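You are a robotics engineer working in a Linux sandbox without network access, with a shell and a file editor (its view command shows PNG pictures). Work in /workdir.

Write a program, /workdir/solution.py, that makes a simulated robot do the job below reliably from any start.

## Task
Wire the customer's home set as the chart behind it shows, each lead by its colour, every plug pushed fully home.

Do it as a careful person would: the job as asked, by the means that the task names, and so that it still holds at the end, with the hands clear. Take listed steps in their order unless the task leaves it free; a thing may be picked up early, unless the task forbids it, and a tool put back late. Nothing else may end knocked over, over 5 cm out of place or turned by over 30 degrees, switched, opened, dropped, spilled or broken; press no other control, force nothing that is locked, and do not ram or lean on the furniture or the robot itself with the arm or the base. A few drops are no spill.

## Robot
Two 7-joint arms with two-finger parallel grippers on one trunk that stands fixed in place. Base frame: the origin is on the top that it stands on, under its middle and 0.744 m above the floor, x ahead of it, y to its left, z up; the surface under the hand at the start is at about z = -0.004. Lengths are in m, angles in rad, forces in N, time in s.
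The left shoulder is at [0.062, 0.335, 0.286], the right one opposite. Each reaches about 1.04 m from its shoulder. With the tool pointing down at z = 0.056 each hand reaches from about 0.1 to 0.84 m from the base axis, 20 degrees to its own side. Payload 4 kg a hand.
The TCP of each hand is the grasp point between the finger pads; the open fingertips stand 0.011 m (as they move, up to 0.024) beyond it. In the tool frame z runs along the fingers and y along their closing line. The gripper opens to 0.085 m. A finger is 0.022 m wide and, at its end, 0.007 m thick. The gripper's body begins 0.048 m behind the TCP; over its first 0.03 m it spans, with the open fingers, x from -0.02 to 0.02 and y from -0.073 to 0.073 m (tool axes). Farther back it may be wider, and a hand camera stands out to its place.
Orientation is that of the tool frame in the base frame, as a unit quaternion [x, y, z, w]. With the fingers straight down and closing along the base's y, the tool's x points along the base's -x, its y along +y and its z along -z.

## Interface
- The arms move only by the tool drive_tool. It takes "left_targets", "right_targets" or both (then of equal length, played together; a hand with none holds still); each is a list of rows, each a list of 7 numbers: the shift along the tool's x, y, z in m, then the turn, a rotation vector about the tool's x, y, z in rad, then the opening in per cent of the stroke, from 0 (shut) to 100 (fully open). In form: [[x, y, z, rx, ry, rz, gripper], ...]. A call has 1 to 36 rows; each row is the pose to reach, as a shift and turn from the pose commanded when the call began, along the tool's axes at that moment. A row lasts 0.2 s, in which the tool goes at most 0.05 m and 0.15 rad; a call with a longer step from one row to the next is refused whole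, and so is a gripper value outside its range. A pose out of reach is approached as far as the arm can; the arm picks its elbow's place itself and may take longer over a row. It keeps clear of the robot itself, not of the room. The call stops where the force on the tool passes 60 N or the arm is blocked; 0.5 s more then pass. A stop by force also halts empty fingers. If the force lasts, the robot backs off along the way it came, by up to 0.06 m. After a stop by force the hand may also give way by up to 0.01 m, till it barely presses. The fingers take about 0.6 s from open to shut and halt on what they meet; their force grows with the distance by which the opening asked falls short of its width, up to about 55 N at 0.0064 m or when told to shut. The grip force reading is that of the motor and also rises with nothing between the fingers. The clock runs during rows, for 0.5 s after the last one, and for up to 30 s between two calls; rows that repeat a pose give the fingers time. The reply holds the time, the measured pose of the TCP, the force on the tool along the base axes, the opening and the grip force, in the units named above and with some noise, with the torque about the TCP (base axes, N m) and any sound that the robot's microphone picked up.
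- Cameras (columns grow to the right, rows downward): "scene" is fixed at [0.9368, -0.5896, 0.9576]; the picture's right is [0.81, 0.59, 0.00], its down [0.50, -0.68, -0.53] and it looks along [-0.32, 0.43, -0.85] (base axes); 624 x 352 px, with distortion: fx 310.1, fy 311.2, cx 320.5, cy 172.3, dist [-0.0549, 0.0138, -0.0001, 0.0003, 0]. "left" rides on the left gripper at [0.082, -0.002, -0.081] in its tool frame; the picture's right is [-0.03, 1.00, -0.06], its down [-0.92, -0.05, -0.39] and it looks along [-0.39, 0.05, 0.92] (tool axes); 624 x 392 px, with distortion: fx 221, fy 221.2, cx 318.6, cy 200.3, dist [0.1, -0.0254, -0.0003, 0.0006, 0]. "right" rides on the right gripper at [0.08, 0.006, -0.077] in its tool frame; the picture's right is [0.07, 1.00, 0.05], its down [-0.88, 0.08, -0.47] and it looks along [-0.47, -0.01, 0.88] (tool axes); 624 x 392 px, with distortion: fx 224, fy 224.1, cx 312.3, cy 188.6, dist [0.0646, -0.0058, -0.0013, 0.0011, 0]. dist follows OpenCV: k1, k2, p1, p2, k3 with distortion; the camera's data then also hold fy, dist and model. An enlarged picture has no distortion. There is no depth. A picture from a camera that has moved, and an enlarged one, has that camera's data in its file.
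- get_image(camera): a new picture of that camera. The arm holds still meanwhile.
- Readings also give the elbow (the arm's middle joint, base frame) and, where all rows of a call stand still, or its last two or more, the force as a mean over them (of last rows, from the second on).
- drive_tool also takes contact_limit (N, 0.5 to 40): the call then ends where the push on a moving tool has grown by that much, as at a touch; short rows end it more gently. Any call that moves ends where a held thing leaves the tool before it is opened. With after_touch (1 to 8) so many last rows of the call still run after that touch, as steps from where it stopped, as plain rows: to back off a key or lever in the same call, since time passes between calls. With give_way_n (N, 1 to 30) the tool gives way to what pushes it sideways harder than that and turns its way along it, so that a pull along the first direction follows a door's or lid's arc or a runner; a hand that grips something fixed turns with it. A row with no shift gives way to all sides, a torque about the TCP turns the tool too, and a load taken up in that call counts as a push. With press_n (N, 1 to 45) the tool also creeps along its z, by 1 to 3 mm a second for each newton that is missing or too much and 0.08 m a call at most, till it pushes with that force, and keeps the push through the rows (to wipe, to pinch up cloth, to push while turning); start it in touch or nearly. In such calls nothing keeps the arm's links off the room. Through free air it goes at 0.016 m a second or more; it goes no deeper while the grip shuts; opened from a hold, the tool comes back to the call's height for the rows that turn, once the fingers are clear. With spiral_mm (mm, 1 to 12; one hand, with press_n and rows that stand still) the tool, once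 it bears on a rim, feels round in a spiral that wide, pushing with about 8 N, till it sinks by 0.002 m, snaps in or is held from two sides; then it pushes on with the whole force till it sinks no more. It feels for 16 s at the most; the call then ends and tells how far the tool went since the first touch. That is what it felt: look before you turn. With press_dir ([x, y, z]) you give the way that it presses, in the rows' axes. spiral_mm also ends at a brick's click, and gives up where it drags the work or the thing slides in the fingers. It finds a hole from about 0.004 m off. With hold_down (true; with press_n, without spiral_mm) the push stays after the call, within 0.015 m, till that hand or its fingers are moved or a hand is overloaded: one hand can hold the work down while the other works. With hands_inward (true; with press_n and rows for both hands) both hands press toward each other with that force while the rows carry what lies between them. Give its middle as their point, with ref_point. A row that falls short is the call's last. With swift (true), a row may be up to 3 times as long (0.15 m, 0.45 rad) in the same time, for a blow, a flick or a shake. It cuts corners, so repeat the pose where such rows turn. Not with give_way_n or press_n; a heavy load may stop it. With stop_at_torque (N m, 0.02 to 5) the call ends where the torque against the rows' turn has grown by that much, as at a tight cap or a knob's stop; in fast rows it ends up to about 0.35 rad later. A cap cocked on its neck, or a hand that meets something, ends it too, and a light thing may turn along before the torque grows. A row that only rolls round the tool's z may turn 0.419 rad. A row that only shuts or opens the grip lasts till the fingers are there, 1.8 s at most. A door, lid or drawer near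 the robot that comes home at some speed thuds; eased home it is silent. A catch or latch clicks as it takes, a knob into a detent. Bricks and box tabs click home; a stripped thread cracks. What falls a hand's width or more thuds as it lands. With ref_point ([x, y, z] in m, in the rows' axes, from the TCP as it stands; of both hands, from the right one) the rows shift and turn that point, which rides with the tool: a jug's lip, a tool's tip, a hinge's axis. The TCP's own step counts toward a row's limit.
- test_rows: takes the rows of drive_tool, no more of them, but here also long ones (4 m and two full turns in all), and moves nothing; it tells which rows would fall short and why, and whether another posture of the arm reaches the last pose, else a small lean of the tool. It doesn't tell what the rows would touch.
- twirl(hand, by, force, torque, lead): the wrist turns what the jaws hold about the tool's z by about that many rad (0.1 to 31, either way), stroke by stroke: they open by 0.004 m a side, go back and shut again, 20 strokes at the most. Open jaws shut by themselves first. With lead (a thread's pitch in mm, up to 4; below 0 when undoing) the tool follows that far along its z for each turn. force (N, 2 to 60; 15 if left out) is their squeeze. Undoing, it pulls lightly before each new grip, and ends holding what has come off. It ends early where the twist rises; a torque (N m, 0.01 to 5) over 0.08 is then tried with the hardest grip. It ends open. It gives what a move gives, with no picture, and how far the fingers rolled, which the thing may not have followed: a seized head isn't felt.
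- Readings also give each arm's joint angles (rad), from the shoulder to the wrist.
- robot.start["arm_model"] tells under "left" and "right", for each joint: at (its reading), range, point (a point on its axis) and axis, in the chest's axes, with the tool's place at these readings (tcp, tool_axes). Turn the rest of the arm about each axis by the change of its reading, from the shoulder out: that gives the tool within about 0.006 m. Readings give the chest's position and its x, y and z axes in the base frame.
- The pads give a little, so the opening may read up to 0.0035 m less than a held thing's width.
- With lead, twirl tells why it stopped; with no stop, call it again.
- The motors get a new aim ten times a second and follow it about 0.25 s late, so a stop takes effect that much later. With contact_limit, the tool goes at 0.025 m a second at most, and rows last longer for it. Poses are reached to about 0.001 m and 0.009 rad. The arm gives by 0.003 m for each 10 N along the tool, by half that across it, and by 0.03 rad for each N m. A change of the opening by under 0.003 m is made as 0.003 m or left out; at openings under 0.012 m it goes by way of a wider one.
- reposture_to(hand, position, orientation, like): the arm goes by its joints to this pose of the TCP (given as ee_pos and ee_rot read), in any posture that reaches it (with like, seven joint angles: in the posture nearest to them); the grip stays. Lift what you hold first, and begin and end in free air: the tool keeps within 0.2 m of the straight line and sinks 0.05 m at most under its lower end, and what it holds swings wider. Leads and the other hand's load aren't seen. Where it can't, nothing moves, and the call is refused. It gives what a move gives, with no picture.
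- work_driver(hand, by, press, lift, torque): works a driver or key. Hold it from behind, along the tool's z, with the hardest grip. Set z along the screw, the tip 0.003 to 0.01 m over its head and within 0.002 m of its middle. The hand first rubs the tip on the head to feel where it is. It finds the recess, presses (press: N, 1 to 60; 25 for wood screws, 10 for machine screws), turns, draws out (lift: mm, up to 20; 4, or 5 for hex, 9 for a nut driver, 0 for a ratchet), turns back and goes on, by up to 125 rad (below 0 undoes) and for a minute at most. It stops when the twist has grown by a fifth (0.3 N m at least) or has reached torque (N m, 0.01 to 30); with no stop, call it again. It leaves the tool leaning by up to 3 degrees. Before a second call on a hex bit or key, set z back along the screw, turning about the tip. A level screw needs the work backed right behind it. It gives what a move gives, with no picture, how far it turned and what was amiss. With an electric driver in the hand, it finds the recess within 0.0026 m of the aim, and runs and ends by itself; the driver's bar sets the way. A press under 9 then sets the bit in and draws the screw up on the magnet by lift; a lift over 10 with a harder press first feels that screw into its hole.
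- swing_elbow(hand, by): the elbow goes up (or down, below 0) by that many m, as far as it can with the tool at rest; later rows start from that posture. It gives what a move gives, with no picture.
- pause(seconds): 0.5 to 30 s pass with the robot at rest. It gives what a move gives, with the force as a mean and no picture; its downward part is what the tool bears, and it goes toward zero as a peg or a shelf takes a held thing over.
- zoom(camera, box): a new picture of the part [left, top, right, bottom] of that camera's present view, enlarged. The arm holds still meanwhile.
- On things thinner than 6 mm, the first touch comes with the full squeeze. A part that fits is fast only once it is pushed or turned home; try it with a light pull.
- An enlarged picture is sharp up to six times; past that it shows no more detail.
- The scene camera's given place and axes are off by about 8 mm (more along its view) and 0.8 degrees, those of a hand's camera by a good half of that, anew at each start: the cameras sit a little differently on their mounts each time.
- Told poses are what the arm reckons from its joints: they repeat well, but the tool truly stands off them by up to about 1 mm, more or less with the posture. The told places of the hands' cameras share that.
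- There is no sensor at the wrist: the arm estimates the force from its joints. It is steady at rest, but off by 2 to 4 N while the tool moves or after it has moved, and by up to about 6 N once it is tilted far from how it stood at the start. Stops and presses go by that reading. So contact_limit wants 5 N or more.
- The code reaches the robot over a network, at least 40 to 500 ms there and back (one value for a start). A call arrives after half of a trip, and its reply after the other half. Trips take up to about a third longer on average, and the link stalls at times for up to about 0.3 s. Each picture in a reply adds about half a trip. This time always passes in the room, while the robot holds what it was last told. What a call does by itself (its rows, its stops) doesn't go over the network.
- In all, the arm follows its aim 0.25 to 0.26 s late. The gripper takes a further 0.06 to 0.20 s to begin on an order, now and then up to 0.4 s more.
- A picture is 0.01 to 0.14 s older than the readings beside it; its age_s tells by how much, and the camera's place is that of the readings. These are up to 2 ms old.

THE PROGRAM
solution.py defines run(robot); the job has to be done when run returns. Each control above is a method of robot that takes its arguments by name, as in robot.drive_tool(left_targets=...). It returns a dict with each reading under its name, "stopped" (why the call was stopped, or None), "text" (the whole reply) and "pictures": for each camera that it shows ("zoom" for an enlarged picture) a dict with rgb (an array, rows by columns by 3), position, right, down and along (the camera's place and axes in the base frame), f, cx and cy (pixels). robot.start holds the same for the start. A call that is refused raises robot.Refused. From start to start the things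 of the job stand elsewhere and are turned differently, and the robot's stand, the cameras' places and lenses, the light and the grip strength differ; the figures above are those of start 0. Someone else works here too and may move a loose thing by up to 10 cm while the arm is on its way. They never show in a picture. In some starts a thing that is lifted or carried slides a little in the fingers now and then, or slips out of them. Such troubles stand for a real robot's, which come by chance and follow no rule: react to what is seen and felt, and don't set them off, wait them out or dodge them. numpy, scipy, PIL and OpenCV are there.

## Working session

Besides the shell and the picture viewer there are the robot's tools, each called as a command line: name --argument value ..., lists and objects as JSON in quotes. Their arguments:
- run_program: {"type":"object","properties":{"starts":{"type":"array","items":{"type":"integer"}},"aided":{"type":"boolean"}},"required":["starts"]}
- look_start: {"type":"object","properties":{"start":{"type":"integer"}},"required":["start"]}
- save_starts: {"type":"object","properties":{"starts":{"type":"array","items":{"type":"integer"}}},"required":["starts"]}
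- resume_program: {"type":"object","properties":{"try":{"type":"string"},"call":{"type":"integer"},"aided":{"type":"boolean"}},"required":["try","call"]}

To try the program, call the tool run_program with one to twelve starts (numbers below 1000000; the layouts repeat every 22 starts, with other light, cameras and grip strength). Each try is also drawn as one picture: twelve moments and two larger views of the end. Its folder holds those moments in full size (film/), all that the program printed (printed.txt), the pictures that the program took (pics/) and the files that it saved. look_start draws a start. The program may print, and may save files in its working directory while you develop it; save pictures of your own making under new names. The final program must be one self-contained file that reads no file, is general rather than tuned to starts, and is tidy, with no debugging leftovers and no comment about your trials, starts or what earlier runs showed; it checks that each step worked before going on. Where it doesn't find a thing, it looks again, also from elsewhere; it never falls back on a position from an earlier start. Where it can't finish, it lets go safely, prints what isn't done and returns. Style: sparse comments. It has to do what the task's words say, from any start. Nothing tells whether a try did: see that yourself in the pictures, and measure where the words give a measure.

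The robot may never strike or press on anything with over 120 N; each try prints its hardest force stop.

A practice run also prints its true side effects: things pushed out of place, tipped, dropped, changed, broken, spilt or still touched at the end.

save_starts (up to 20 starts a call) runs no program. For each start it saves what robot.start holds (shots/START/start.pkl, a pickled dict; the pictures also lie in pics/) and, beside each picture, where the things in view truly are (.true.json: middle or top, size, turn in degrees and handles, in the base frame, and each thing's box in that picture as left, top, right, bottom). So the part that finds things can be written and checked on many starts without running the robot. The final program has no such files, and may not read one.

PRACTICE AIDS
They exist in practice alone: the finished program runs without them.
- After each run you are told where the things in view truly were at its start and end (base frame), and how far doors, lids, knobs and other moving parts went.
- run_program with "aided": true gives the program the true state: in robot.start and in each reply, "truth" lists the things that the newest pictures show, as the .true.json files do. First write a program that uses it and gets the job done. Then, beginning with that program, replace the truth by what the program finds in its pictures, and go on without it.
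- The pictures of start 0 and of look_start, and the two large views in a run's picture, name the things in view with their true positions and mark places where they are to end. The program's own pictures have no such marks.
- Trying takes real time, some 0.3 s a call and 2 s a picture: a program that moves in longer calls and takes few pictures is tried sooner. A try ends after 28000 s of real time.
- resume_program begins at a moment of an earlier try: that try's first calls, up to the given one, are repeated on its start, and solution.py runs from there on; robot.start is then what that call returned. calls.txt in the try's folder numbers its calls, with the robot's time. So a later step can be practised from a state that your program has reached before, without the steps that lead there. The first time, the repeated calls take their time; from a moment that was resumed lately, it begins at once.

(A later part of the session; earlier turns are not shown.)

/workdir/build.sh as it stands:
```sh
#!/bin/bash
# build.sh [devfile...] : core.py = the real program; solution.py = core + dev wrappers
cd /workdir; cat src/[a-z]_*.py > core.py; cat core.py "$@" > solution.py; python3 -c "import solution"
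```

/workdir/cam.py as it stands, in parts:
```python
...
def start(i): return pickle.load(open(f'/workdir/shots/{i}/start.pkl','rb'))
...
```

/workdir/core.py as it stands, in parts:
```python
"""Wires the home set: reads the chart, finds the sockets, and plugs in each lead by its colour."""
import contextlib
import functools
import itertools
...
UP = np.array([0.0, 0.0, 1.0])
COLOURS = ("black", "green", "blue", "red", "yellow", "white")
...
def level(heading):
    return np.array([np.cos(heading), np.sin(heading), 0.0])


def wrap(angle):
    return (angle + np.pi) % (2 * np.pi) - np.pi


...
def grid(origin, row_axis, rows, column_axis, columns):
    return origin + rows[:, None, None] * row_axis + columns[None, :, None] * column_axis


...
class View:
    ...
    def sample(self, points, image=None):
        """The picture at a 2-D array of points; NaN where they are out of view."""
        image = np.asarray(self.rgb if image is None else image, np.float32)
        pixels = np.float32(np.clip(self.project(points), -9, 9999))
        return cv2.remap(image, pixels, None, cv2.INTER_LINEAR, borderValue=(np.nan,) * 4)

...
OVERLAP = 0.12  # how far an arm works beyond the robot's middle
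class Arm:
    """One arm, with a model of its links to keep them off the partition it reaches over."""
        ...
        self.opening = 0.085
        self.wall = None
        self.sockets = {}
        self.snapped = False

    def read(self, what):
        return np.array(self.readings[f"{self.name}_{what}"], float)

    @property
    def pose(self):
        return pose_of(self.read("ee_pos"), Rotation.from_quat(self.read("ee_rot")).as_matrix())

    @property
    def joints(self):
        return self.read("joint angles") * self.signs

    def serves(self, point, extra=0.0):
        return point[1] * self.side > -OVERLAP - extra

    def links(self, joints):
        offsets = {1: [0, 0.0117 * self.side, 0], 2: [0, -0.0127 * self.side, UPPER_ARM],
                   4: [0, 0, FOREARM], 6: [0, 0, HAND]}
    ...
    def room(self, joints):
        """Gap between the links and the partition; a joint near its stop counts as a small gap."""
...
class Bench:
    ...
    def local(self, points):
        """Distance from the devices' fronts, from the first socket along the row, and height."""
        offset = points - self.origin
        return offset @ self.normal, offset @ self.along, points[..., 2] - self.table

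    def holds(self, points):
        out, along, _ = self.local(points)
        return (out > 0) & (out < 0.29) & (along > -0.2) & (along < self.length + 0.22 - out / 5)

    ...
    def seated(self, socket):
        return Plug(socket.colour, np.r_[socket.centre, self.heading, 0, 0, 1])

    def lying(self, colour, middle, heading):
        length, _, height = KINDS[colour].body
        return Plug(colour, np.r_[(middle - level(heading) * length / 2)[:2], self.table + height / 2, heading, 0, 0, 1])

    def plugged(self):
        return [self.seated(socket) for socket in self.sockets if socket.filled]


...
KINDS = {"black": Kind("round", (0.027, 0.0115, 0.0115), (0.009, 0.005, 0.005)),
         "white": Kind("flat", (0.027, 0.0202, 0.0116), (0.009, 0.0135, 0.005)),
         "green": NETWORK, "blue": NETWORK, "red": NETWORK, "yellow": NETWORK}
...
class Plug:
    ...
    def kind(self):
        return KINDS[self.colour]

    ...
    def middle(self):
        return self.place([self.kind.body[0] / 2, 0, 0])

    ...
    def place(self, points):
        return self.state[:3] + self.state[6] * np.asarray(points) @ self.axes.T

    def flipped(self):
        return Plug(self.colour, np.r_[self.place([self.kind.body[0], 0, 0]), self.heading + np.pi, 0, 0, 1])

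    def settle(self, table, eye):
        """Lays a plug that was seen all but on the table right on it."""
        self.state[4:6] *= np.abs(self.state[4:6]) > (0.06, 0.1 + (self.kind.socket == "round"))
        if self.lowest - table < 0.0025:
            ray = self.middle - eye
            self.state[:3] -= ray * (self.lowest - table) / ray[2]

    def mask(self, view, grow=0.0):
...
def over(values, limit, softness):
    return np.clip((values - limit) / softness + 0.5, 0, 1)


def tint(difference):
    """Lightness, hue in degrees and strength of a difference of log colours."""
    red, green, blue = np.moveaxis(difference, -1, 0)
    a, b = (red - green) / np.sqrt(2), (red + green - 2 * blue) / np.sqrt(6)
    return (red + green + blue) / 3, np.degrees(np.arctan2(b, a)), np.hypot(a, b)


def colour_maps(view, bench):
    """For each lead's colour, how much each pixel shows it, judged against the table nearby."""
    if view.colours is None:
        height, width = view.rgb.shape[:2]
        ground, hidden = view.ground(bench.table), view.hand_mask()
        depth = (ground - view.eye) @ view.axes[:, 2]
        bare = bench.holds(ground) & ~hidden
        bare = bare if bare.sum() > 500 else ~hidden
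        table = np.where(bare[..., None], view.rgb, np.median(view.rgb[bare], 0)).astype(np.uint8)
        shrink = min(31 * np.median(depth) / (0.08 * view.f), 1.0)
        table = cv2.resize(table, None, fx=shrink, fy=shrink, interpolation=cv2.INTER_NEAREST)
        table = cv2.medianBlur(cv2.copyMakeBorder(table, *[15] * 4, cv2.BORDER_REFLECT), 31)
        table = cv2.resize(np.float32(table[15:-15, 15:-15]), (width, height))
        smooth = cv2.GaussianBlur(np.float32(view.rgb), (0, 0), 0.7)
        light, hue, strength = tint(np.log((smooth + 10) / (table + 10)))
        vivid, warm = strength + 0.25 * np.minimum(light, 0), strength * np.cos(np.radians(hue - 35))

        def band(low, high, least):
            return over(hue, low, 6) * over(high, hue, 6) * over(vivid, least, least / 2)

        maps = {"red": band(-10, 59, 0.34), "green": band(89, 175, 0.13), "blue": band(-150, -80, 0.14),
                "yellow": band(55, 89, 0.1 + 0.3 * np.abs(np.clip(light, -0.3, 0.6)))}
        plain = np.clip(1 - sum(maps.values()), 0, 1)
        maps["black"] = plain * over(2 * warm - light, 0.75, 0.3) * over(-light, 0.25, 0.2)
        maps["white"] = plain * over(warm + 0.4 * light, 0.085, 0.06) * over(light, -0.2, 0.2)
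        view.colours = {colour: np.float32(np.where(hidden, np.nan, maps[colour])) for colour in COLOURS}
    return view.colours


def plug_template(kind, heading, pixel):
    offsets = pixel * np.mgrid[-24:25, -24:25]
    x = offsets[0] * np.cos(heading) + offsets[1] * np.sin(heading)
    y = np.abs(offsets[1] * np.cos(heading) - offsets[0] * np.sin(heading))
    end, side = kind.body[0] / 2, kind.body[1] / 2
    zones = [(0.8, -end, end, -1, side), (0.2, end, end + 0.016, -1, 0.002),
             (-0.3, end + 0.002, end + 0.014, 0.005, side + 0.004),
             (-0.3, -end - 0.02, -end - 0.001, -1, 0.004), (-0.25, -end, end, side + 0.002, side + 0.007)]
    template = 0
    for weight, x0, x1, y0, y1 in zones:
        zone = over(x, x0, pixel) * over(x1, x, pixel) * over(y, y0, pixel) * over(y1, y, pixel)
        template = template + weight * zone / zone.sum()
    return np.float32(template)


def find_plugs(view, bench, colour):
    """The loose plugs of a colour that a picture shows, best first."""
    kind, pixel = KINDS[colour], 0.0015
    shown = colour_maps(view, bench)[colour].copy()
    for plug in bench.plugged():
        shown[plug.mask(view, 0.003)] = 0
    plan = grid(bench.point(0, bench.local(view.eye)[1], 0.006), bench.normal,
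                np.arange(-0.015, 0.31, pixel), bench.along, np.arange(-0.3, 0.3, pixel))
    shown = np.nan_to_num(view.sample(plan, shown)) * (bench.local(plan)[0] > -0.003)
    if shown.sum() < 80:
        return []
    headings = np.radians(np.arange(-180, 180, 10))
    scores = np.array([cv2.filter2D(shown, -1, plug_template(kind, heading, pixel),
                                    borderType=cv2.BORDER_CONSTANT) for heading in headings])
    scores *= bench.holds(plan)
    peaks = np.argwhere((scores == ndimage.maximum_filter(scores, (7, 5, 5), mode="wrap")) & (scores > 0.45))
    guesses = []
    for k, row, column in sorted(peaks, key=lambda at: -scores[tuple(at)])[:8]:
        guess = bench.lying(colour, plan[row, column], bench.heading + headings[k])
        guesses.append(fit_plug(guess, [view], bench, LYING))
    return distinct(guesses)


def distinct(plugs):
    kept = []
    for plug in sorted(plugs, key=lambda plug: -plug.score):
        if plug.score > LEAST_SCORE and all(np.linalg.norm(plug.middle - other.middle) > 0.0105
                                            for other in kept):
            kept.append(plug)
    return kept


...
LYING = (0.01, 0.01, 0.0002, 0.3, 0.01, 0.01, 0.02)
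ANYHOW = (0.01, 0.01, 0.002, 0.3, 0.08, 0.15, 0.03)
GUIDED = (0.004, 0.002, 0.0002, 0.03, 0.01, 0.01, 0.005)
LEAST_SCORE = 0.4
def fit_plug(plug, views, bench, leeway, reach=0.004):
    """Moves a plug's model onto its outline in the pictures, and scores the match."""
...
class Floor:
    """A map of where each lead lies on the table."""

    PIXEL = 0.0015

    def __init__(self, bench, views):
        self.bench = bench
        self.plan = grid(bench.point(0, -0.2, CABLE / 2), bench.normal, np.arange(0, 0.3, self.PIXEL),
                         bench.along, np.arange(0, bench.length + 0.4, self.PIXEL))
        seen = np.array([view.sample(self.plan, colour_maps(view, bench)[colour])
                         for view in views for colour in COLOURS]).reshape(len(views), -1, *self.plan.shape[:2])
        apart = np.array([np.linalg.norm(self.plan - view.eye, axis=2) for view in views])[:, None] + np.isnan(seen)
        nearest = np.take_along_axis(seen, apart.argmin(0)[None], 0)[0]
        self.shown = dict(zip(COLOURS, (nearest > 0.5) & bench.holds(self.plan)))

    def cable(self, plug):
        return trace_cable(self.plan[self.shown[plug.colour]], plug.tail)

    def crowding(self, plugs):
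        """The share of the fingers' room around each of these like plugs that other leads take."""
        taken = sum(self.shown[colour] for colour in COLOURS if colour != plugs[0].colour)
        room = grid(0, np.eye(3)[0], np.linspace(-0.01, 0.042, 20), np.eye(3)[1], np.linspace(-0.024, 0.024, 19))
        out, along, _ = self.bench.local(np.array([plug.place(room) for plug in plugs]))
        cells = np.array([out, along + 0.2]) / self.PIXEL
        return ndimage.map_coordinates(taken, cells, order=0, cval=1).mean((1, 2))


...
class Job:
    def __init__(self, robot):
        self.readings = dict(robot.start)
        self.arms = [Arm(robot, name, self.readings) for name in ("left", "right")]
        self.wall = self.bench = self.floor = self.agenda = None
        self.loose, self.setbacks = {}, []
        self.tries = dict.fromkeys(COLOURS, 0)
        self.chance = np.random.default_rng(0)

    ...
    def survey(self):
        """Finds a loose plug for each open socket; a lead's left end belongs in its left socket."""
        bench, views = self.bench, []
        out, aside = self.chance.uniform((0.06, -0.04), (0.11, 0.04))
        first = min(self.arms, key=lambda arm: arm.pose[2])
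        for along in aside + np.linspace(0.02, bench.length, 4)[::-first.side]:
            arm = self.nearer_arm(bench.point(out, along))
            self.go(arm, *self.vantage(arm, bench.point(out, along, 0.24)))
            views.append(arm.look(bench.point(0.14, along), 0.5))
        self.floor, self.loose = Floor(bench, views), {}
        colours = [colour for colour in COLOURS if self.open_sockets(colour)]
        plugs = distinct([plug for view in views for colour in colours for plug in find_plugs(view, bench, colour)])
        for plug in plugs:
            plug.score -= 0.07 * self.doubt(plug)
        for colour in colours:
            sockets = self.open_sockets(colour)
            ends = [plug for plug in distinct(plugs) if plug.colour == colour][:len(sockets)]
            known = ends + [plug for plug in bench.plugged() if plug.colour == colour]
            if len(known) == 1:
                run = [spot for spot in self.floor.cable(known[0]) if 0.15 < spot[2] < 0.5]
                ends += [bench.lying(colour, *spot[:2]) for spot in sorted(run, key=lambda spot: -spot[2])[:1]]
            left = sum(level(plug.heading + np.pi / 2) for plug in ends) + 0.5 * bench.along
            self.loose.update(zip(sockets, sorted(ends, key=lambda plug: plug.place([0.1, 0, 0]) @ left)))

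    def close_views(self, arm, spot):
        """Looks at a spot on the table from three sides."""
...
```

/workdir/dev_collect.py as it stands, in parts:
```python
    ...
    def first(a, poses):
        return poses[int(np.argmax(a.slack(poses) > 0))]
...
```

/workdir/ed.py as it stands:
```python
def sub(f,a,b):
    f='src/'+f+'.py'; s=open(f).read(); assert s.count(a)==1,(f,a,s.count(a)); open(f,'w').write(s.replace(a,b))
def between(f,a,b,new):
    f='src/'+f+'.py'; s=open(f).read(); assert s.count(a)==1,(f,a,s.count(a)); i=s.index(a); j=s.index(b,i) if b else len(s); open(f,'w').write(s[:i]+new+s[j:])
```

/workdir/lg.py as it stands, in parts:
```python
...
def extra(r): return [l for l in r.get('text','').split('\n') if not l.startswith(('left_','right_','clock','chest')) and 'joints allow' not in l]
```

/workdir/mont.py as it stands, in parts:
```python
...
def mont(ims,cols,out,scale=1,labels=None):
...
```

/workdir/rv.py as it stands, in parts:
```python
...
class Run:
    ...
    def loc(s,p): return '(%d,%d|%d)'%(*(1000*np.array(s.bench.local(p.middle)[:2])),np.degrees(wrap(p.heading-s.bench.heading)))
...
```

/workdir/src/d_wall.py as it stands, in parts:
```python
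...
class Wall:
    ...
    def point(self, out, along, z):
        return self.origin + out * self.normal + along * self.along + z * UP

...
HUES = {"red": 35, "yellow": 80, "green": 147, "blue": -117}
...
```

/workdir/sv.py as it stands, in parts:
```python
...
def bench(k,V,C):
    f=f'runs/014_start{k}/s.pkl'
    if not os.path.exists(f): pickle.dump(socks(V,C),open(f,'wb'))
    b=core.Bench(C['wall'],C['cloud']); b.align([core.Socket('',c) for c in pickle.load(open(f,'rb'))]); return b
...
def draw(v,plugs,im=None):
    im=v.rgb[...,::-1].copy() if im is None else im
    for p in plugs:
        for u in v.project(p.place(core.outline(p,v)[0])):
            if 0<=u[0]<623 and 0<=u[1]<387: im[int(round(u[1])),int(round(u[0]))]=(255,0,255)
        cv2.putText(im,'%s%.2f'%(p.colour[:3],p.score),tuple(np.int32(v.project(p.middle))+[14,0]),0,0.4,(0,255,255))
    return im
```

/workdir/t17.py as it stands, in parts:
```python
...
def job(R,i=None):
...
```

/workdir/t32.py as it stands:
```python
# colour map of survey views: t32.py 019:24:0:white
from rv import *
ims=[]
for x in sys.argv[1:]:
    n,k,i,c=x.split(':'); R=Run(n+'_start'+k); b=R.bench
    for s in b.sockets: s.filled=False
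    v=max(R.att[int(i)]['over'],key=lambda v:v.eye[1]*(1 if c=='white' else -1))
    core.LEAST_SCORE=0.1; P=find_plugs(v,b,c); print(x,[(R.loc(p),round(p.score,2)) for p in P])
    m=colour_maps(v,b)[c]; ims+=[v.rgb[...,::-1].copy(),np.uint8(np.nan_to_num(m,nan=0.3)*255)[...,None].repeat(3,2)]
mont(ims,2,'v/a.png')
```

View /workdir/v/a.png

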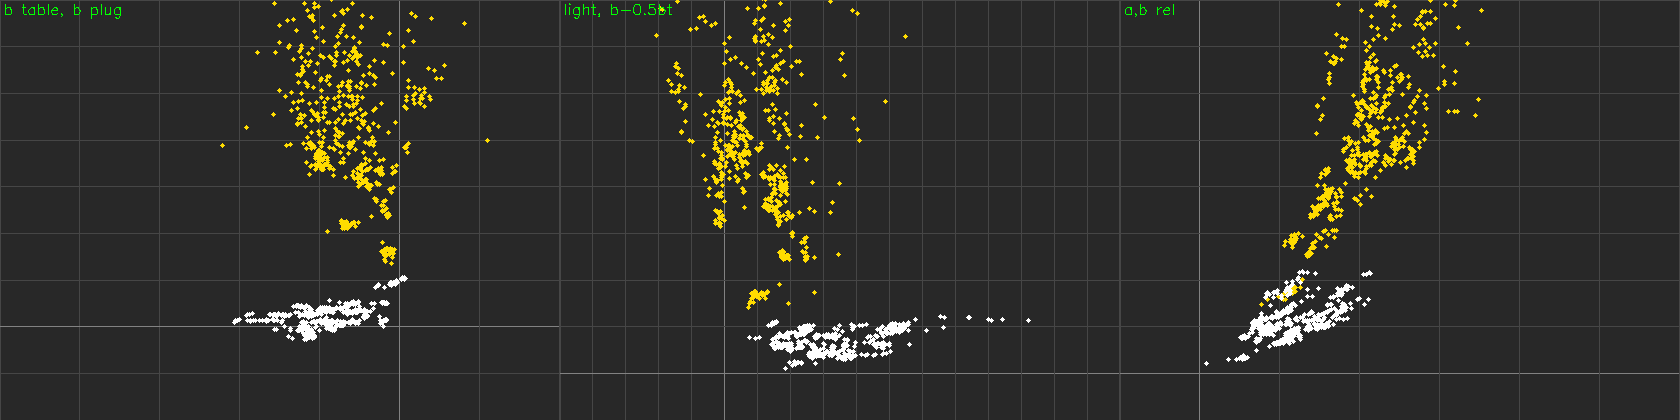

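```bash
cd /workdir && python - <<'E'
from ed import *
sub('f_plug','''        light, hue, strength = tint(np.log((smooth + 10) / (table + 10)))
''','''        light, hue, strength = tint(np.log((smooth + 10) / (table + 10)))
        sallow = np.log((smooth + 10) / (table + 10) ** 0.35) @ [1, 1, -2] / np.sqrt(6)
''')
sub('f_plug','''band(55, 89, 0.1 + 0.3 * np.abs(np.clip(light, -0.3, 0.6)))}''','''band(55, 89, 0.1 - 0.3 * np.clip(light, -0.3, 0)) * over(sallow, 0.128, 0.04)}''')
E
./build.sh devlog.py; python t32.py 019:24:0:white 019:29:0:white; python - <<'E'
from rv import *
for n,k in((43,106),(43,800),(42,383),(29,1072)):
    R=Run('019_start%d'%n); c=[r for w,r in R.ev if w=='call' and r['n']==k][0]; A=Arm(None,'right',c); A.wall=R.wall
    print(n,k,str(lg.extra(c))[:330],'room',A.room(A.joints[None]),A.joints)
E
```

```text
019:24:0:white [('(23,743|2)', np.float64(0.97)), ('(31,766|4)', np.float64(0.93))]
019:29:0:white [('(32,780|51)', np.float64(1.02)), ('(3,807|40)', np.float64(0.54))]
43 106 ["stopped in row 11 (right hand): the force on the tool changed by as much as was asked; the commanded pose now lies on the row's line, as far along as the tool got"] room [0.014] [ 0.045  0.723 -0.18   1.653  0.215  0.536  0.127]
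43 800 ["stopped in row 16 (right hand): the force on the tool changed by as much as was asked; the commanded pose now lies on the row's line, as far along as the tool got"] room [0.022] [-0.218  0.852 -0.569  1.524  0.794  0.812 -0.789]
42 383 ["stopped in row 8 (right hand): the force on the tool changed by as much as was asked; the commanded pose now lies on the row's line, as far along as the tool got"] room [0.026] [ 0.576  0.918 -0.36   1.222  0.302  0.944  0.283]
29 1072 ['stopped in row 7 (right hand): the held thing left the tool; the commanded pose is now the measured one'] room [0.012] [-0.003  0.78   0.248  1.646 -0.908  0.469  1.581]
```

```bash
cd /workdir && cp -r src v/src_019 && cat > src/h_plan.py <<'E'
# The order of the moves. Places are (distance from the devices, distance along the row).

HALF_LEAD, HANDY = 0.195, 0.065
AWKWARD, READY, PLUGGED = range(3)
TANGLE, BEAM = 8, 150

# covers[a, b] tells that lead a lies on lead b.
Layout = collections.namedtuple("Layout", "places states covers")


def hindrance(ends, mates, plugged, places):
    """How much the leads from these ends bar the fingers from plugs at these places."""
    angles = np.linspace(-0.14, 1.82, 15)
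    half = (mates - ends) / 2
    bulge = 0.9 * np.sqrt(np.maximum(HALF_LEAD ** 2 - (half ** 2).sum(1), 0.002))
    out = ends[:, :1] + half[:, :1] * (1 - np.cos(angles)) + bulge[:, None] * np.sin(angles)
    along = ends[:, 1:] + half[:, 1:] * (1 - np.cos(angles))
    tall = over(np.where(plugged, 0.6, 0.2)[:, None], angles, 0.3)[..., None]
    apart = np.hypot(out[..., None] - places[:, 0], along[..., None] - places[:, 1])
    return ((2 + 6 * tall) * over(0.018 + 0.01 * tall, apart, 0.024)).max(1)


class Agenda:
    """Orders the moves so that no lead gets twisted, taut, wound round another or laid on a loose plug."""

    def __init__(self, bench, floor, covers, plugs, ready):
        sockets = bench.sockets
        self.homes = np.array([bench.local(bench.seated(s).middle)[:2] for s in sockets])
        self.now = Layout(np.array([bench.local(plugs.get(s, bench.seated(s)).middle)[:2] for s in sockets]),
                          np.array([READY if s in ready else AWKWARD if s in plugs else PLUGGED for s in sockets]),
                          covers)
        self.leads = np.array([COLOURS.index(s.colour) for s in sockets])
        self.mates = ((self.leads == self.leads[:, None]) - np.eye(len(sockets))).argmax(1)
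        self.sides = np.sign(np.arange(len(sockets)) - self.mates)
        self.flanks = np.array([floor.flank(s.colour, side, along)
                                for s, side, along in zip(sockets, self.sides, self.now.places[:, 1])])
        self.middle = -bench.origin[1] / bench.along[1]

    def one_arm(self, a, b):
        return (np.minimum(a, b) > self.middle - OVERLAP) | (np.maximum(a, b) < self.middle + OVERLAP)

    @staticmethod
    def between(layout, start, goals):
        """Which plugs lie between a place and each of the goals, along the row."""
        return (layout.places[:, 1] - goals[:, 1:]) * (layout.places[:, 1] - start[..., 1:]) < 0

    def harm(self, layout, i, goals, plugging):
        """What taking plug i to each of these places costs."""
        places, states, covers = layout
        mate = self.mates[i]
        others, above = self.leads != self.leads[i], covers[self.leads, self.leads[i]]
        costs = hindrance(goals, places[mate], plugging, places[others & (states < PLUGGED)]).sum(1)
        costs += ~plugging * hindrance(places[others], places[self.mates[others]],
                                       states[others] == PLUGGED, goals).sum(0)
        span = goals - places[mate]
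        costs += TANGLE * over(0.025, span[:, 1] * self.sides[i], 0.04)
        costs += 30 * np.maximum(np.hypot(*span.T) - 0.24, 0)
        costs += 4 * np.maximum(np.abs(span[:, 1]) - 0.13, 0) * (1 - plugging + (states[mate] < PLUGGED))
        costs += 1.5 * np.hypot(*(goals - places[i]).T) * (above & (states < PLUGGED)).sum()
        return costs + self.between(layout, places[i], goals) @ (TANGLE * above + 0.2 * (states == PLUGGED))

    def moves(self, layout):
        """Each move from a layout: its cost, its plug, and the layout that it leaves."""
        places, states, covers = layout
        waiting = np.interp(places[:, 0], (0.1, 0.16, 0.2), (0, 0.15, 0.8)).sum()
        flanks = np.where((places == self.now.places).all(1), self.flanks, places[:, 1] + 0.02 * self.sides)
        for i in np.flatnonzero(states < PLUGGED):
            here, home, lead = places[i, 1], self.homes[i, 1], self.leads[i]
            lanes = np.arange(max(min(here, home) - 0.08, -0.1), max(here, home) + 0.081, 0.02)
            goals = np.vstack([self.homes[i], np.c_[np.full(len(lanes), HANDY), lanes]])
            plugging = np.arange(len(goals)) == 0
            costs = self.harm(layout, i, goals, plugging) + waiting + 1
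            inside = (flanks - goals[:, 1:]) * self.sides > -0.01
            covered = inside & inside[:, self.mates] & ~covers[self.leads, lead]
            covered = (covered | self.between(layout, places[i], goals)) & (self.leads != lead)
            for k in np.flatnonzero(np.where(plugging, states[i] == READY, self.one_arm(goals[:, 1], here))):
                after = Layout(*map(np.copy, layout))
                after.places[i] = goals[k]
                after.states[i] = PLUGGED if plugging[k] else self.one_arm(goals[k, 1], home)
                after.covers[lead, self.leads[covered[k]]] = True
                yield costs[k], i, after

    def first_move(self, reluctance):
        """Beam search to the end of the job; returns a socket's number, a place, and whether to plug in."""
        beam = [(0.0, self.now, ())]
        while beam[0][1].states.min() < PLUGGED and len(beam[0][2]) < 30:
            options = [option for option in beam if option[1].states.min() == PLUGGED]
            for spent, layout, plan in beam:
                for cost, i, after in self.moves(layout):
                    move = (i, after.places[i], after.states[i] == PLUGGED)
                    options.append((spent + cost + (0 if plan else reluctance(*move)), after, (*plan, move)))
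            spent, layouts, _ = zip(*options)
            places, states, covers = map(np.array, zip(*layouts))
            lanes, number = places[..., 1], np.arange(len(self.leads))
            to_pass = (lanes[:, :, None] - lanes[:, None]) * (number[:, None] - number) < 0
            stuck = to_pass & covers[:, self.leads][:, :, self.leads]
            stuck &= (states == PLUGGED)[..., None] | stuck.swapaxes(1, 2)
            left = (1.3 * (PLUGGED - states) + 6 * np.abs(lanes - self.homes[:, 1])).sum(1)
            order = np.argsort(spent + left + TANGLE * stuck.sum((1, 2)))
            kinds = np.c_[states, lanes.argsort(1), np.searchsorted(self.homes[:, 1], lanes)]
            beam = [options[k] for k in order[np.sort(np.unique(kinds[order], axis=0, return_index=True)[1])[:BEAM]]]
        self.plan, self.cost = beam[0][2], beam[0][0]  # dev
        return beam[0][2][0]


E
python - <<'E'
from ed import *
sub('a_base','import contextlib\n','import collections\nimport contextlib\n')
sub('g_grasp','''    def crowding(self, plugs):''','''    def flank(self, colour, side, along):
        """How far along the row a lead reaches on the side of a plug that lies at `along`."""
        labels, _ = ndimage.label(self.shown[colour], np.ones((3, 3)))
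        solid = self.shown[colour] & (np.bincount(labels.ravel())[labels] > 60)
        out, places, _ = self.bench.local(self.plan[solid])
        beyond = side * (places[(out > 0.02) & (out < 0.21)] - along)
        return along + side * beyond[beyond < 0.2].max(initial=0.01)

    def crossings(self):
        """For each two leads, how much of the second is seen to pass beneath the first."""
        shown = np.array([self.shown[colour] for colour in COLOURS])
        solid = ndimage.binary_opening(shown, np.ones((1, 2, 2)))
        bridged = np.zeros_like(shown)
        for angle in np.arange(16) * np.pi / 16:
            bridged |= np.all([np.roll(solid, np.round(reach * level(angle)[:2]).astype(int), (1, 2))
                               for reach in (-8, -6, -4, 4, 6, 8)], 0)
        return np.einsum("aij,bij->ab", np.float32(solid), bridged & ~shown)

    def crowding(self, plugs):''')
sub('i_job','''        self.loose, self.setbacks = {}, []
''','''        self.loose, self.setbacks, self.phantoms = {}, [], []
        self.covers = np.zeros((len(COLOURS),) * 2, bool)
''')
E
./build.sh devlog.py
cat > t35.py <<'E'
# crossings + plan for logged surveys: t35.py 019:31:0 ...
from t17 import *
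import ov
ims=[]
for x in sys.argv[1:]:
    n,k,I=x.split(':'); R=Run(n+'_start'+k)
    for i in map(int,I.split(',')):
        j=job(R,i); C=j.floor.crossings(); print(k,i,[(COLOURS[a],COLOURS[b],int(C[a,b])) for a,b in np.argwhere(C>0)]); ims.append(ov.plan(R,i))
mont(ims,2,'v/a.png')
E
python t35.py 019:31:0,18 019:32:0,21 019:37:0,38 019:24:0,20
```

```text
31 0 [('green', 'blue', 5)]
31 18 [('green', 'black', 5), ('blue', 'yellow', 9), ('red', 'yellow', 5), ('yellow', 'blue', 1), ('yellow', 'red', 5)]
32 0 [('black', 'red', 15), ('black', 'white', 21), ('red', 'yellow', 3), ('yellow', 'red', 3), ('white', 'green', 6)]
32 21 [('blue', 'red', 6), ('blue', 'yellow', 1), ('red', 'yellow', 9), ('yellow', 'red', 3)]
37 0 [('black', 'green', 3), ('black', 'red', 2), ('green', 'black', 7), ('green', 'blue', 2), ('yellow', 'white', 3), ('white', 'black', 6)]
37 38 [('black', 'green', 6), ('green', 'black', 9), ('blue', 'red', 4), ('blue', 'yellow', 3)]
24 0 [('black', 'white', 8), ('blue', 'green', 3)]
24 20 [('black', 'white', 6), ('blue', 'red', 8), ('yellow', 'red', 3)]
```

View /workdir/v/a.png

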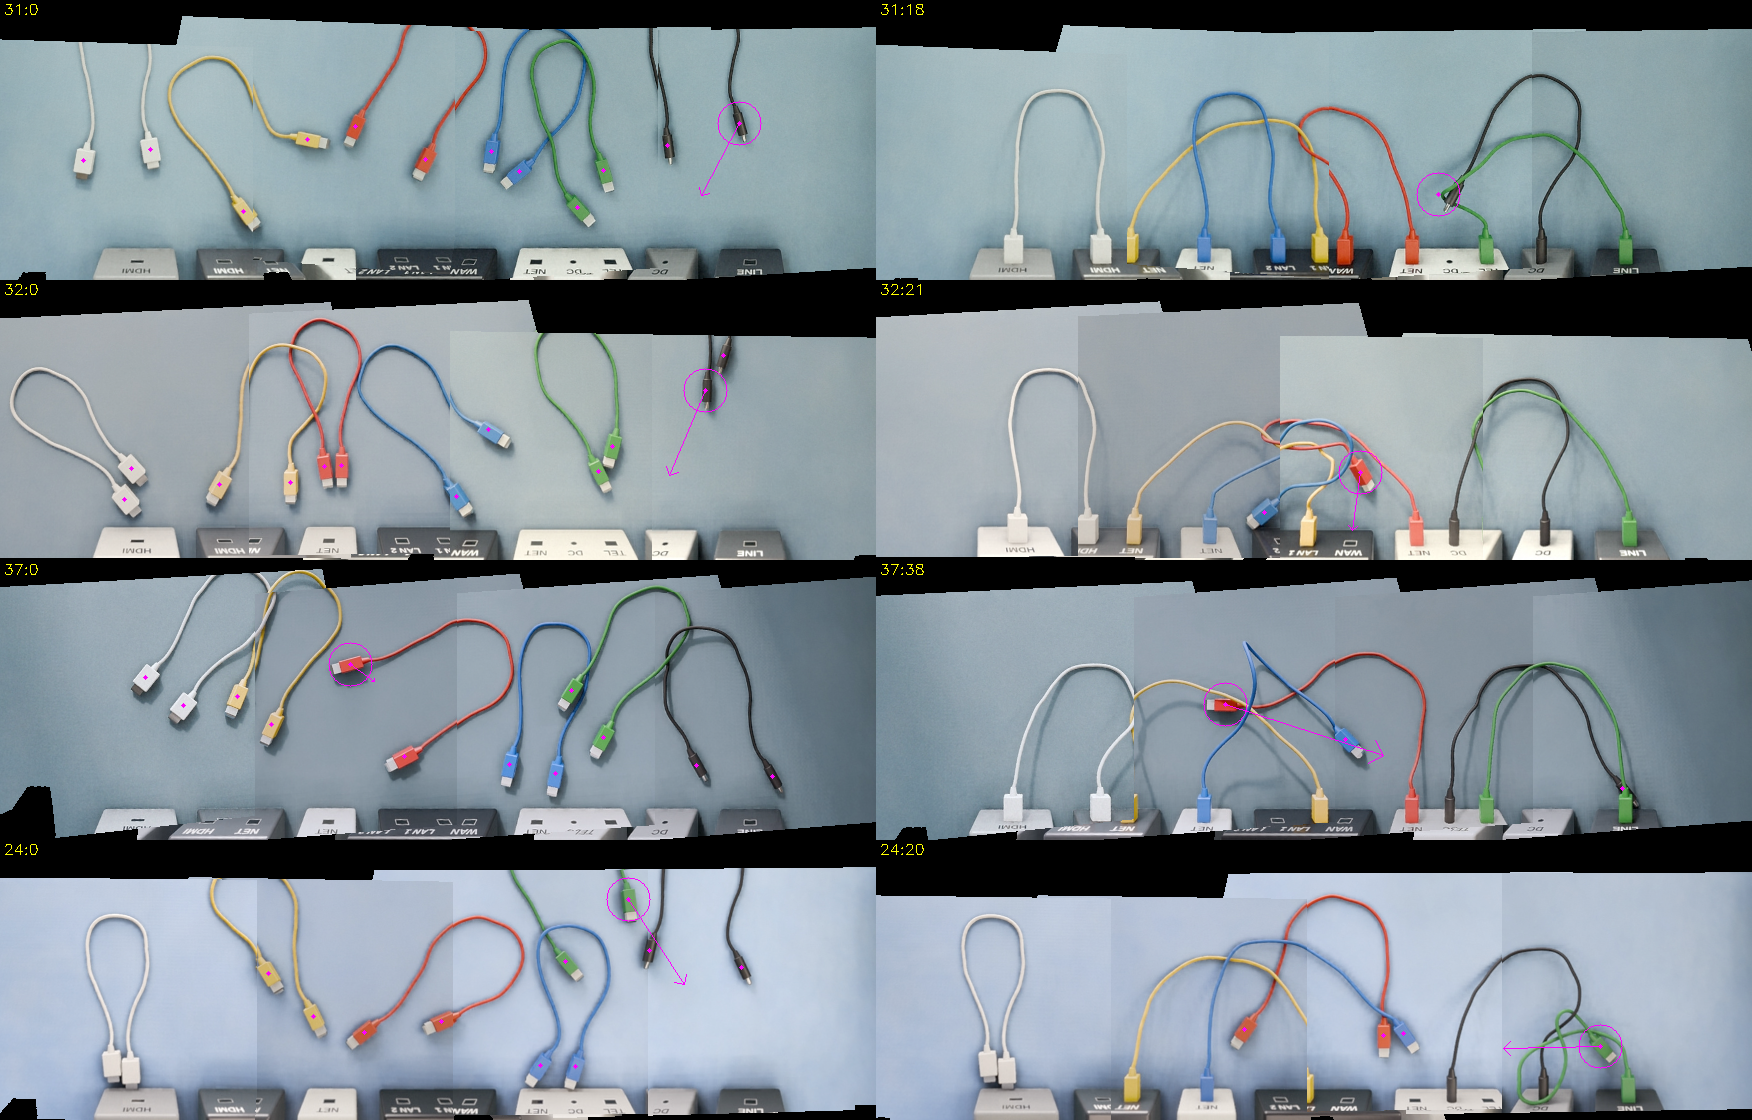

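```bash
cd /workdir && python - <<'E'
from ed import *
sub('g_grasp','''    PIXEL = 0.0015

    def __init__(self, bench, views):''','''    PIXEL = 0.001

    def __init__(self, bench, views):''')
between('g_grasp','    def flank(self, colour','    def crowding(self, plugs):','''    def prune(self, plugs):
        """Keeps only what hangs together with one of these plugs."""
        for colour, shown in self.shown.items():
            shown = ndimage.binary_opening(shown, np.ones((2, 2)))
            labels, _ = ndimage.label(ndimage.maximum_filter(shown, 13))
            ends = [labels[np.linalg.norm((self.plan - plug.tail)[..., :2], axis=2) < 0.025]
                    for plug in plugs if plug.colour == colour]
            long = np.bincount(labels[shown], minlength=labels.max() + 1) > 300
            self.shown[colour] = shown & (np.isin(labels, np.concatenate([[], *ends])) | long[labels] & (colour in HUES))

    def flank(self, colour, side, along):
        """How far along the row a lead reaches on the side of a plug that lies at `along`."""
        out, places, _ = self.bench.local(self.plan[self.shown[colour]])
        beyond = side * (places[(out > 0.02) & (out < 0.21)] - along)
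        return along + side * beyond.max(initial=0.01)

    def layering(self):
        """Which leads are seen to cross over which, and which touch."""
        shown = np.array([self.shown[colour] for colour in COLOURS])

        def lines(*reaches):
            return np.array([np.all([np.roll(shown, np.round(side * reach * level(angle)[:2]).astype(int), (1, 2))
                                     for reach in reaches for side in (-1, 1)], 0)
                             for angle in np.arange(18) * np.pi / 18])

        broken = (lines(5, 8, 11) | lines(9, 12, 15)) & ~lines(4).any(0) & ~shown | lines(4, 7, 10) & ~shown
        askew = sum(np.roll(broken, k, 0) for k in range(3, 16)) > 0
        above = np.einsum("kaij,kbij->abij", lines(0, 4, 8, 11), askew).sum((2, 3))
        near = np.float32(ndimage.maximum_filter(shown, (1, 5, 5))).reshape(len(COLOURS), -1)
        return above, near @ near.T > 0

''')
sub('i_job','''            self.loose.update(zip(sockets, sorted(ends, key=lambda plug: plug.place([0.1, 0, 0]) @ left)))
''','''            self.loose.update(zip(sockets, sorted(ends, key=lambda plug: plug.place([0.1, 0, 0]) @ left)))
        self.floor.prune([*self.loose.values(), *bench.plugged()])
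''')
s=open('t35.py').read().replace("C=j.floor.crossings(); print(k,i,[(COLOURS[a],COLOURS[b],int(C[a,b])) for a,b in np.argwhere(C>0)])","t=time.time(); C,T=j.floor.layering(); N='kgbryw'; print(k,i,[N[a]+N[b]+str(C[a,b]) for a,b in np.argwhere(C>0)],[N[a]+N[b] for a,b in np.argwhere(np.triu(T,1))],round(time.time()-t,1))")
open('t35.py','w').write(s)
E
./build.sh devlog.py; python t35.py 019:31:0,18 019:32:0,21 019:37:0,38 019:24:0,20 019:43:0 019:28:0 019:29:0 019:22:0
```

```text
31 0 ['gb13'] ['gb'] 0.8
31 18 ['gk16', 'by19', 'ry12', 'yr7'] ['kg', 'by', 'ry'] 0.8
32 0 ['ry15', 'yr7'] ['br', 'ry'] 0.8
32 21 ['kg2', 'gk7', 'br19', 'by10', 'ry22', 'yr5'] ['kg', 'br', 'by', 'ry'] 0.8
37 0 ['kg3', 'gk22', 'gb7', 'yw7', 'wy4'] ['kg', 'gb', 'yw'] 0.8
37 38 ['gk34', 'br18', 'by13', 'yw1'] ['kg', 'br', 'by', 'ry', 'yw'] 0.8
24 0 ['bg5'] ['gb'] 0.8
24 20 ['kg1', 'gk9', 'br23', 'by8', 'yr10'] ['kg', 'br', 'by', 'ry'] 1.1
43 0 ['rb14'] ['br', 'by'] 0.8
28 0 ['yw1'] ['yw'] 0.9
29 0 [] ['gb', 'ry'] 0.8
22 0 [] ['gb', 'yw'] 0.9
```

```bash
cd /workdir && python - <<'E'
from ed import *
sub('g_grasp','''        broken = (lines(5, 8, 11) | lines(9, 12, 15)) & ~lines(4).any(0) & ~shown | lines(4, 7, 10) & ~shown
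''','''        broken = (lines(4, 7, 10) | lines(9, 12, 15)) & ~shown
''')
sub('g_grasp','return above, near @ near.T > 0','return above > np.maximum(above.T, 2), near @ near.T > 0')
# perception
between('f_plug','def find_plugs(view, bench, colour):','def distinct(plugs):','''def guess_plugs(views, bench, colour, plans):
    """Rough poses of the loose plugs of a colour on a stack of level grids, best first."""
    shown = []
    for view in views:
        image = colour_maps(view, bench)[colour].copy()
        for plug in bench.plugged():
            image[plug.mask(view, 0.003)] = 0
        shown.append([view.sample(plan, image) for plan in plans])
    shown = (np.nansum(shown, 0) / np.maximum(np.isfinite(shown).sum(0), len(views) * 0.67).round()) ** len(views)
    shown = np.float32(shown * (bench.local(plans)[0] > -0.003))
    if shown.sum() < 30:
        return []
    headings = np.radians(np.arange(-180, 180, 10))
    templates = [plug_template(KINDS[colour], heading) for heading in headings]
    scores = np.array([[cv2.filter2D(layer, -1, template, borderType=cv2.BORDER_CONSTANT) for layer in shown]
                       for template in templates]) * bench.holds(plans)
    best = scores == ndimage.maximum_filter(scores, (7, 5, 5, 5), mode=("wrap", *3 * ["constant"]))
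    guesses = []
    for k, *at in sorted(np.argwhere(best & (scores > 0.5 - 0.08 * len(views))), key=lambda at: -scores[tuple(at)]):
        guesses.append(bench.lying(colour, plans[tuple(at)], bench.heading + headings[k]))
        guesses[-1].state[2] = plans[tuple(at)][2]
    return guesses


def find_plugs(view, bench, colour):
    """The plugs of a colour that a picture shows lying on the table, best first."""
    plan = grid(bench.point(0, bench.local(view.eye)[1], KINDS[colour].body[2] / 2), bench.normal,
                np.arange(-0.015, 0.31, CELL), bench.along, np.arange(-0.3, 0.3, CELL))
    return distinct([fit_plug(guess, [view], bench, LYING) for guess in guess_plugs([view], bench, colour, plan[None])[:8]])


def locate_plug(rough, views, bench):
    """The exact pose of a plug in close views, at whatever height and on whichever side it rests."""
    span = np.arange(-0.075, 0.075, CELL)
    plans = np.array([grid(rough.middle + rise * UP, bench.normal, span, bench.along, span)
                      for rise in np.arange(0, 0.045, 0.004)])

    def near(plug):
        rise = plug.middle[2] - rough.middle[2]
        return np.linalg.norm((plug.middle - rough.middle)[:2]) < (0.011 if rough.score else 0.05) + 0.6 * rise

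    def best(guesses, leeway):
        fits = [fit_plug(guess, views, bench, leeway) for guess in guesses]
        return max(fits, key=lambda plug: plug.score * (plug.lowest > bench.table - 0.005))

    plug = best([rough, rough.flipped(), *[*filter(near, guess_plugs(views, bench, rough.colour, plans))][:4]], ANYHOW)
    rolls = (0,) if plug.kind.socket == "round" else (0, -0.8, 0.8, np.pi / 2)
    tumbled = best([plug.turned(0, roll) for roll in rolls] + [plug.turned(-0.4, 0), plug.turned(0.4, 0)], TUMBLED)
    return tumbled if tumbled.score > 1.08 * plug.score else plug


''')
sub('f_plug','''def plug_template(kind, heading, pixel):
    offsets = pixel * np.mgrid''','''CELL = 0.0015


def plug_template(kind, heading):
    offsets = CELL * np.mgrid''')
sub('f_plug','over(x, x0, pixel) * over(x1, x, pixel) * over(y, y0, pixel) * over(y1, y, pixel)','over(x, x0, CELL) * over(x1, x, CELL) * over(y, y0, CELL) * over(y1, y, CELL)')
sub('f_plug','''GUIDED = (''','''TUMBLED = (0.01, 0.01, 0.005, 0.3, 0.3, 0.5, 0.02)
GUIDED = (''')
between('f_plug','    def settle(self, table, eye):','        if self.lowest - table','''    def turned(self, pitch, roll):
        plug = Plug(self.colour, np.r_[self.state[:4], pitch, roll, 1])
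        plug.state[:3] += self.middle - plug.middle
        return plug

    def settle(self, table, eye):
        """Lays a plug that was seen all but on the table right on it."""
        self.state[5] = wrap(2 * self.state[5]) / 2 * (self.kind.socket != "round")
        self.state[4:6] *= np.abs(self.state[4:6]) > (0.06, 0.1)
''')
sub('f_plug','''    @property
    def lowest(self):''','''    @property
    def on_side(self):
        return np.cos(2 * self.state[5]) < 0

    @property
    def lowest(self):''')
E
./build.sh devlog.py
cat > t36.py <<'E'
# locate_plug on logged attempts
from t17 import *
ims=[]
for x in sys.argv[1:]:
    n,k,I=x.split(':'); R=Run(n+'_start'+k); b=R.bench
    for i in map(int,I.split(',')):
        a=R.att[i]
        for s,f in zip(b.sockets,a['survey']['filled']): s.filled=f
        t=time.time(); p=locate_plug(a['attempt']['plug'],a['views'][:3],b); print(k,i,p.colour,R.loc(p),'z%.1f'%(1000*b.local(p.middle)[2]),p.state[4:],'s%.2f'%p.score,'%.1fs'%(time.time()-t))
        ims.append(draw(a['views'][0],[p])[:,90:534])
mont(ims,5,'v/a.png',0.8)
E
python t36.py 019:32:21,24,31 019:37:33,41 019:31:18 019:43:22 019:24:31 019:29:17,10
```

```text
32 21 red (70,318|28) z9.5 [-0.134  0.993  0.999] s0.92 1.1s
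32 24 blue (118,528|-124) z11.2 [-0.224 -0.28   1.   ] s0.17 1.1s
32 31 red (37,368|-3) z10.4 [-0.172  1.899  1.004] s0.55 1.1s
37 33 blue (84,335|43) z7.7 [-0.024  1.569  1.002] s0.92 1.1s
37 41 red (87,447|-58) z5.5 [ 0.006 -0.063  0.973] s0.38 1.0s
31 18 black (74,208|-32) z28.5 [0.307 0.002 0.992] s0.77 0.9s
43 22 green (59,176|-39) z10.1 [-0.113 -0.844  0.993] s0.49 1.2s
24 31 green (72,65|50) z17.8 [-0.599  0.285  0.972] s0.73 1.1s
29 17 red (49,439|27) z12.3 [ 0.057 -0.137  0.997] s0.96 1.0s
29 10 black (0,431|-85) z17.1 [-0.025  1.165  0.99 ] s0.35 0.9s
```

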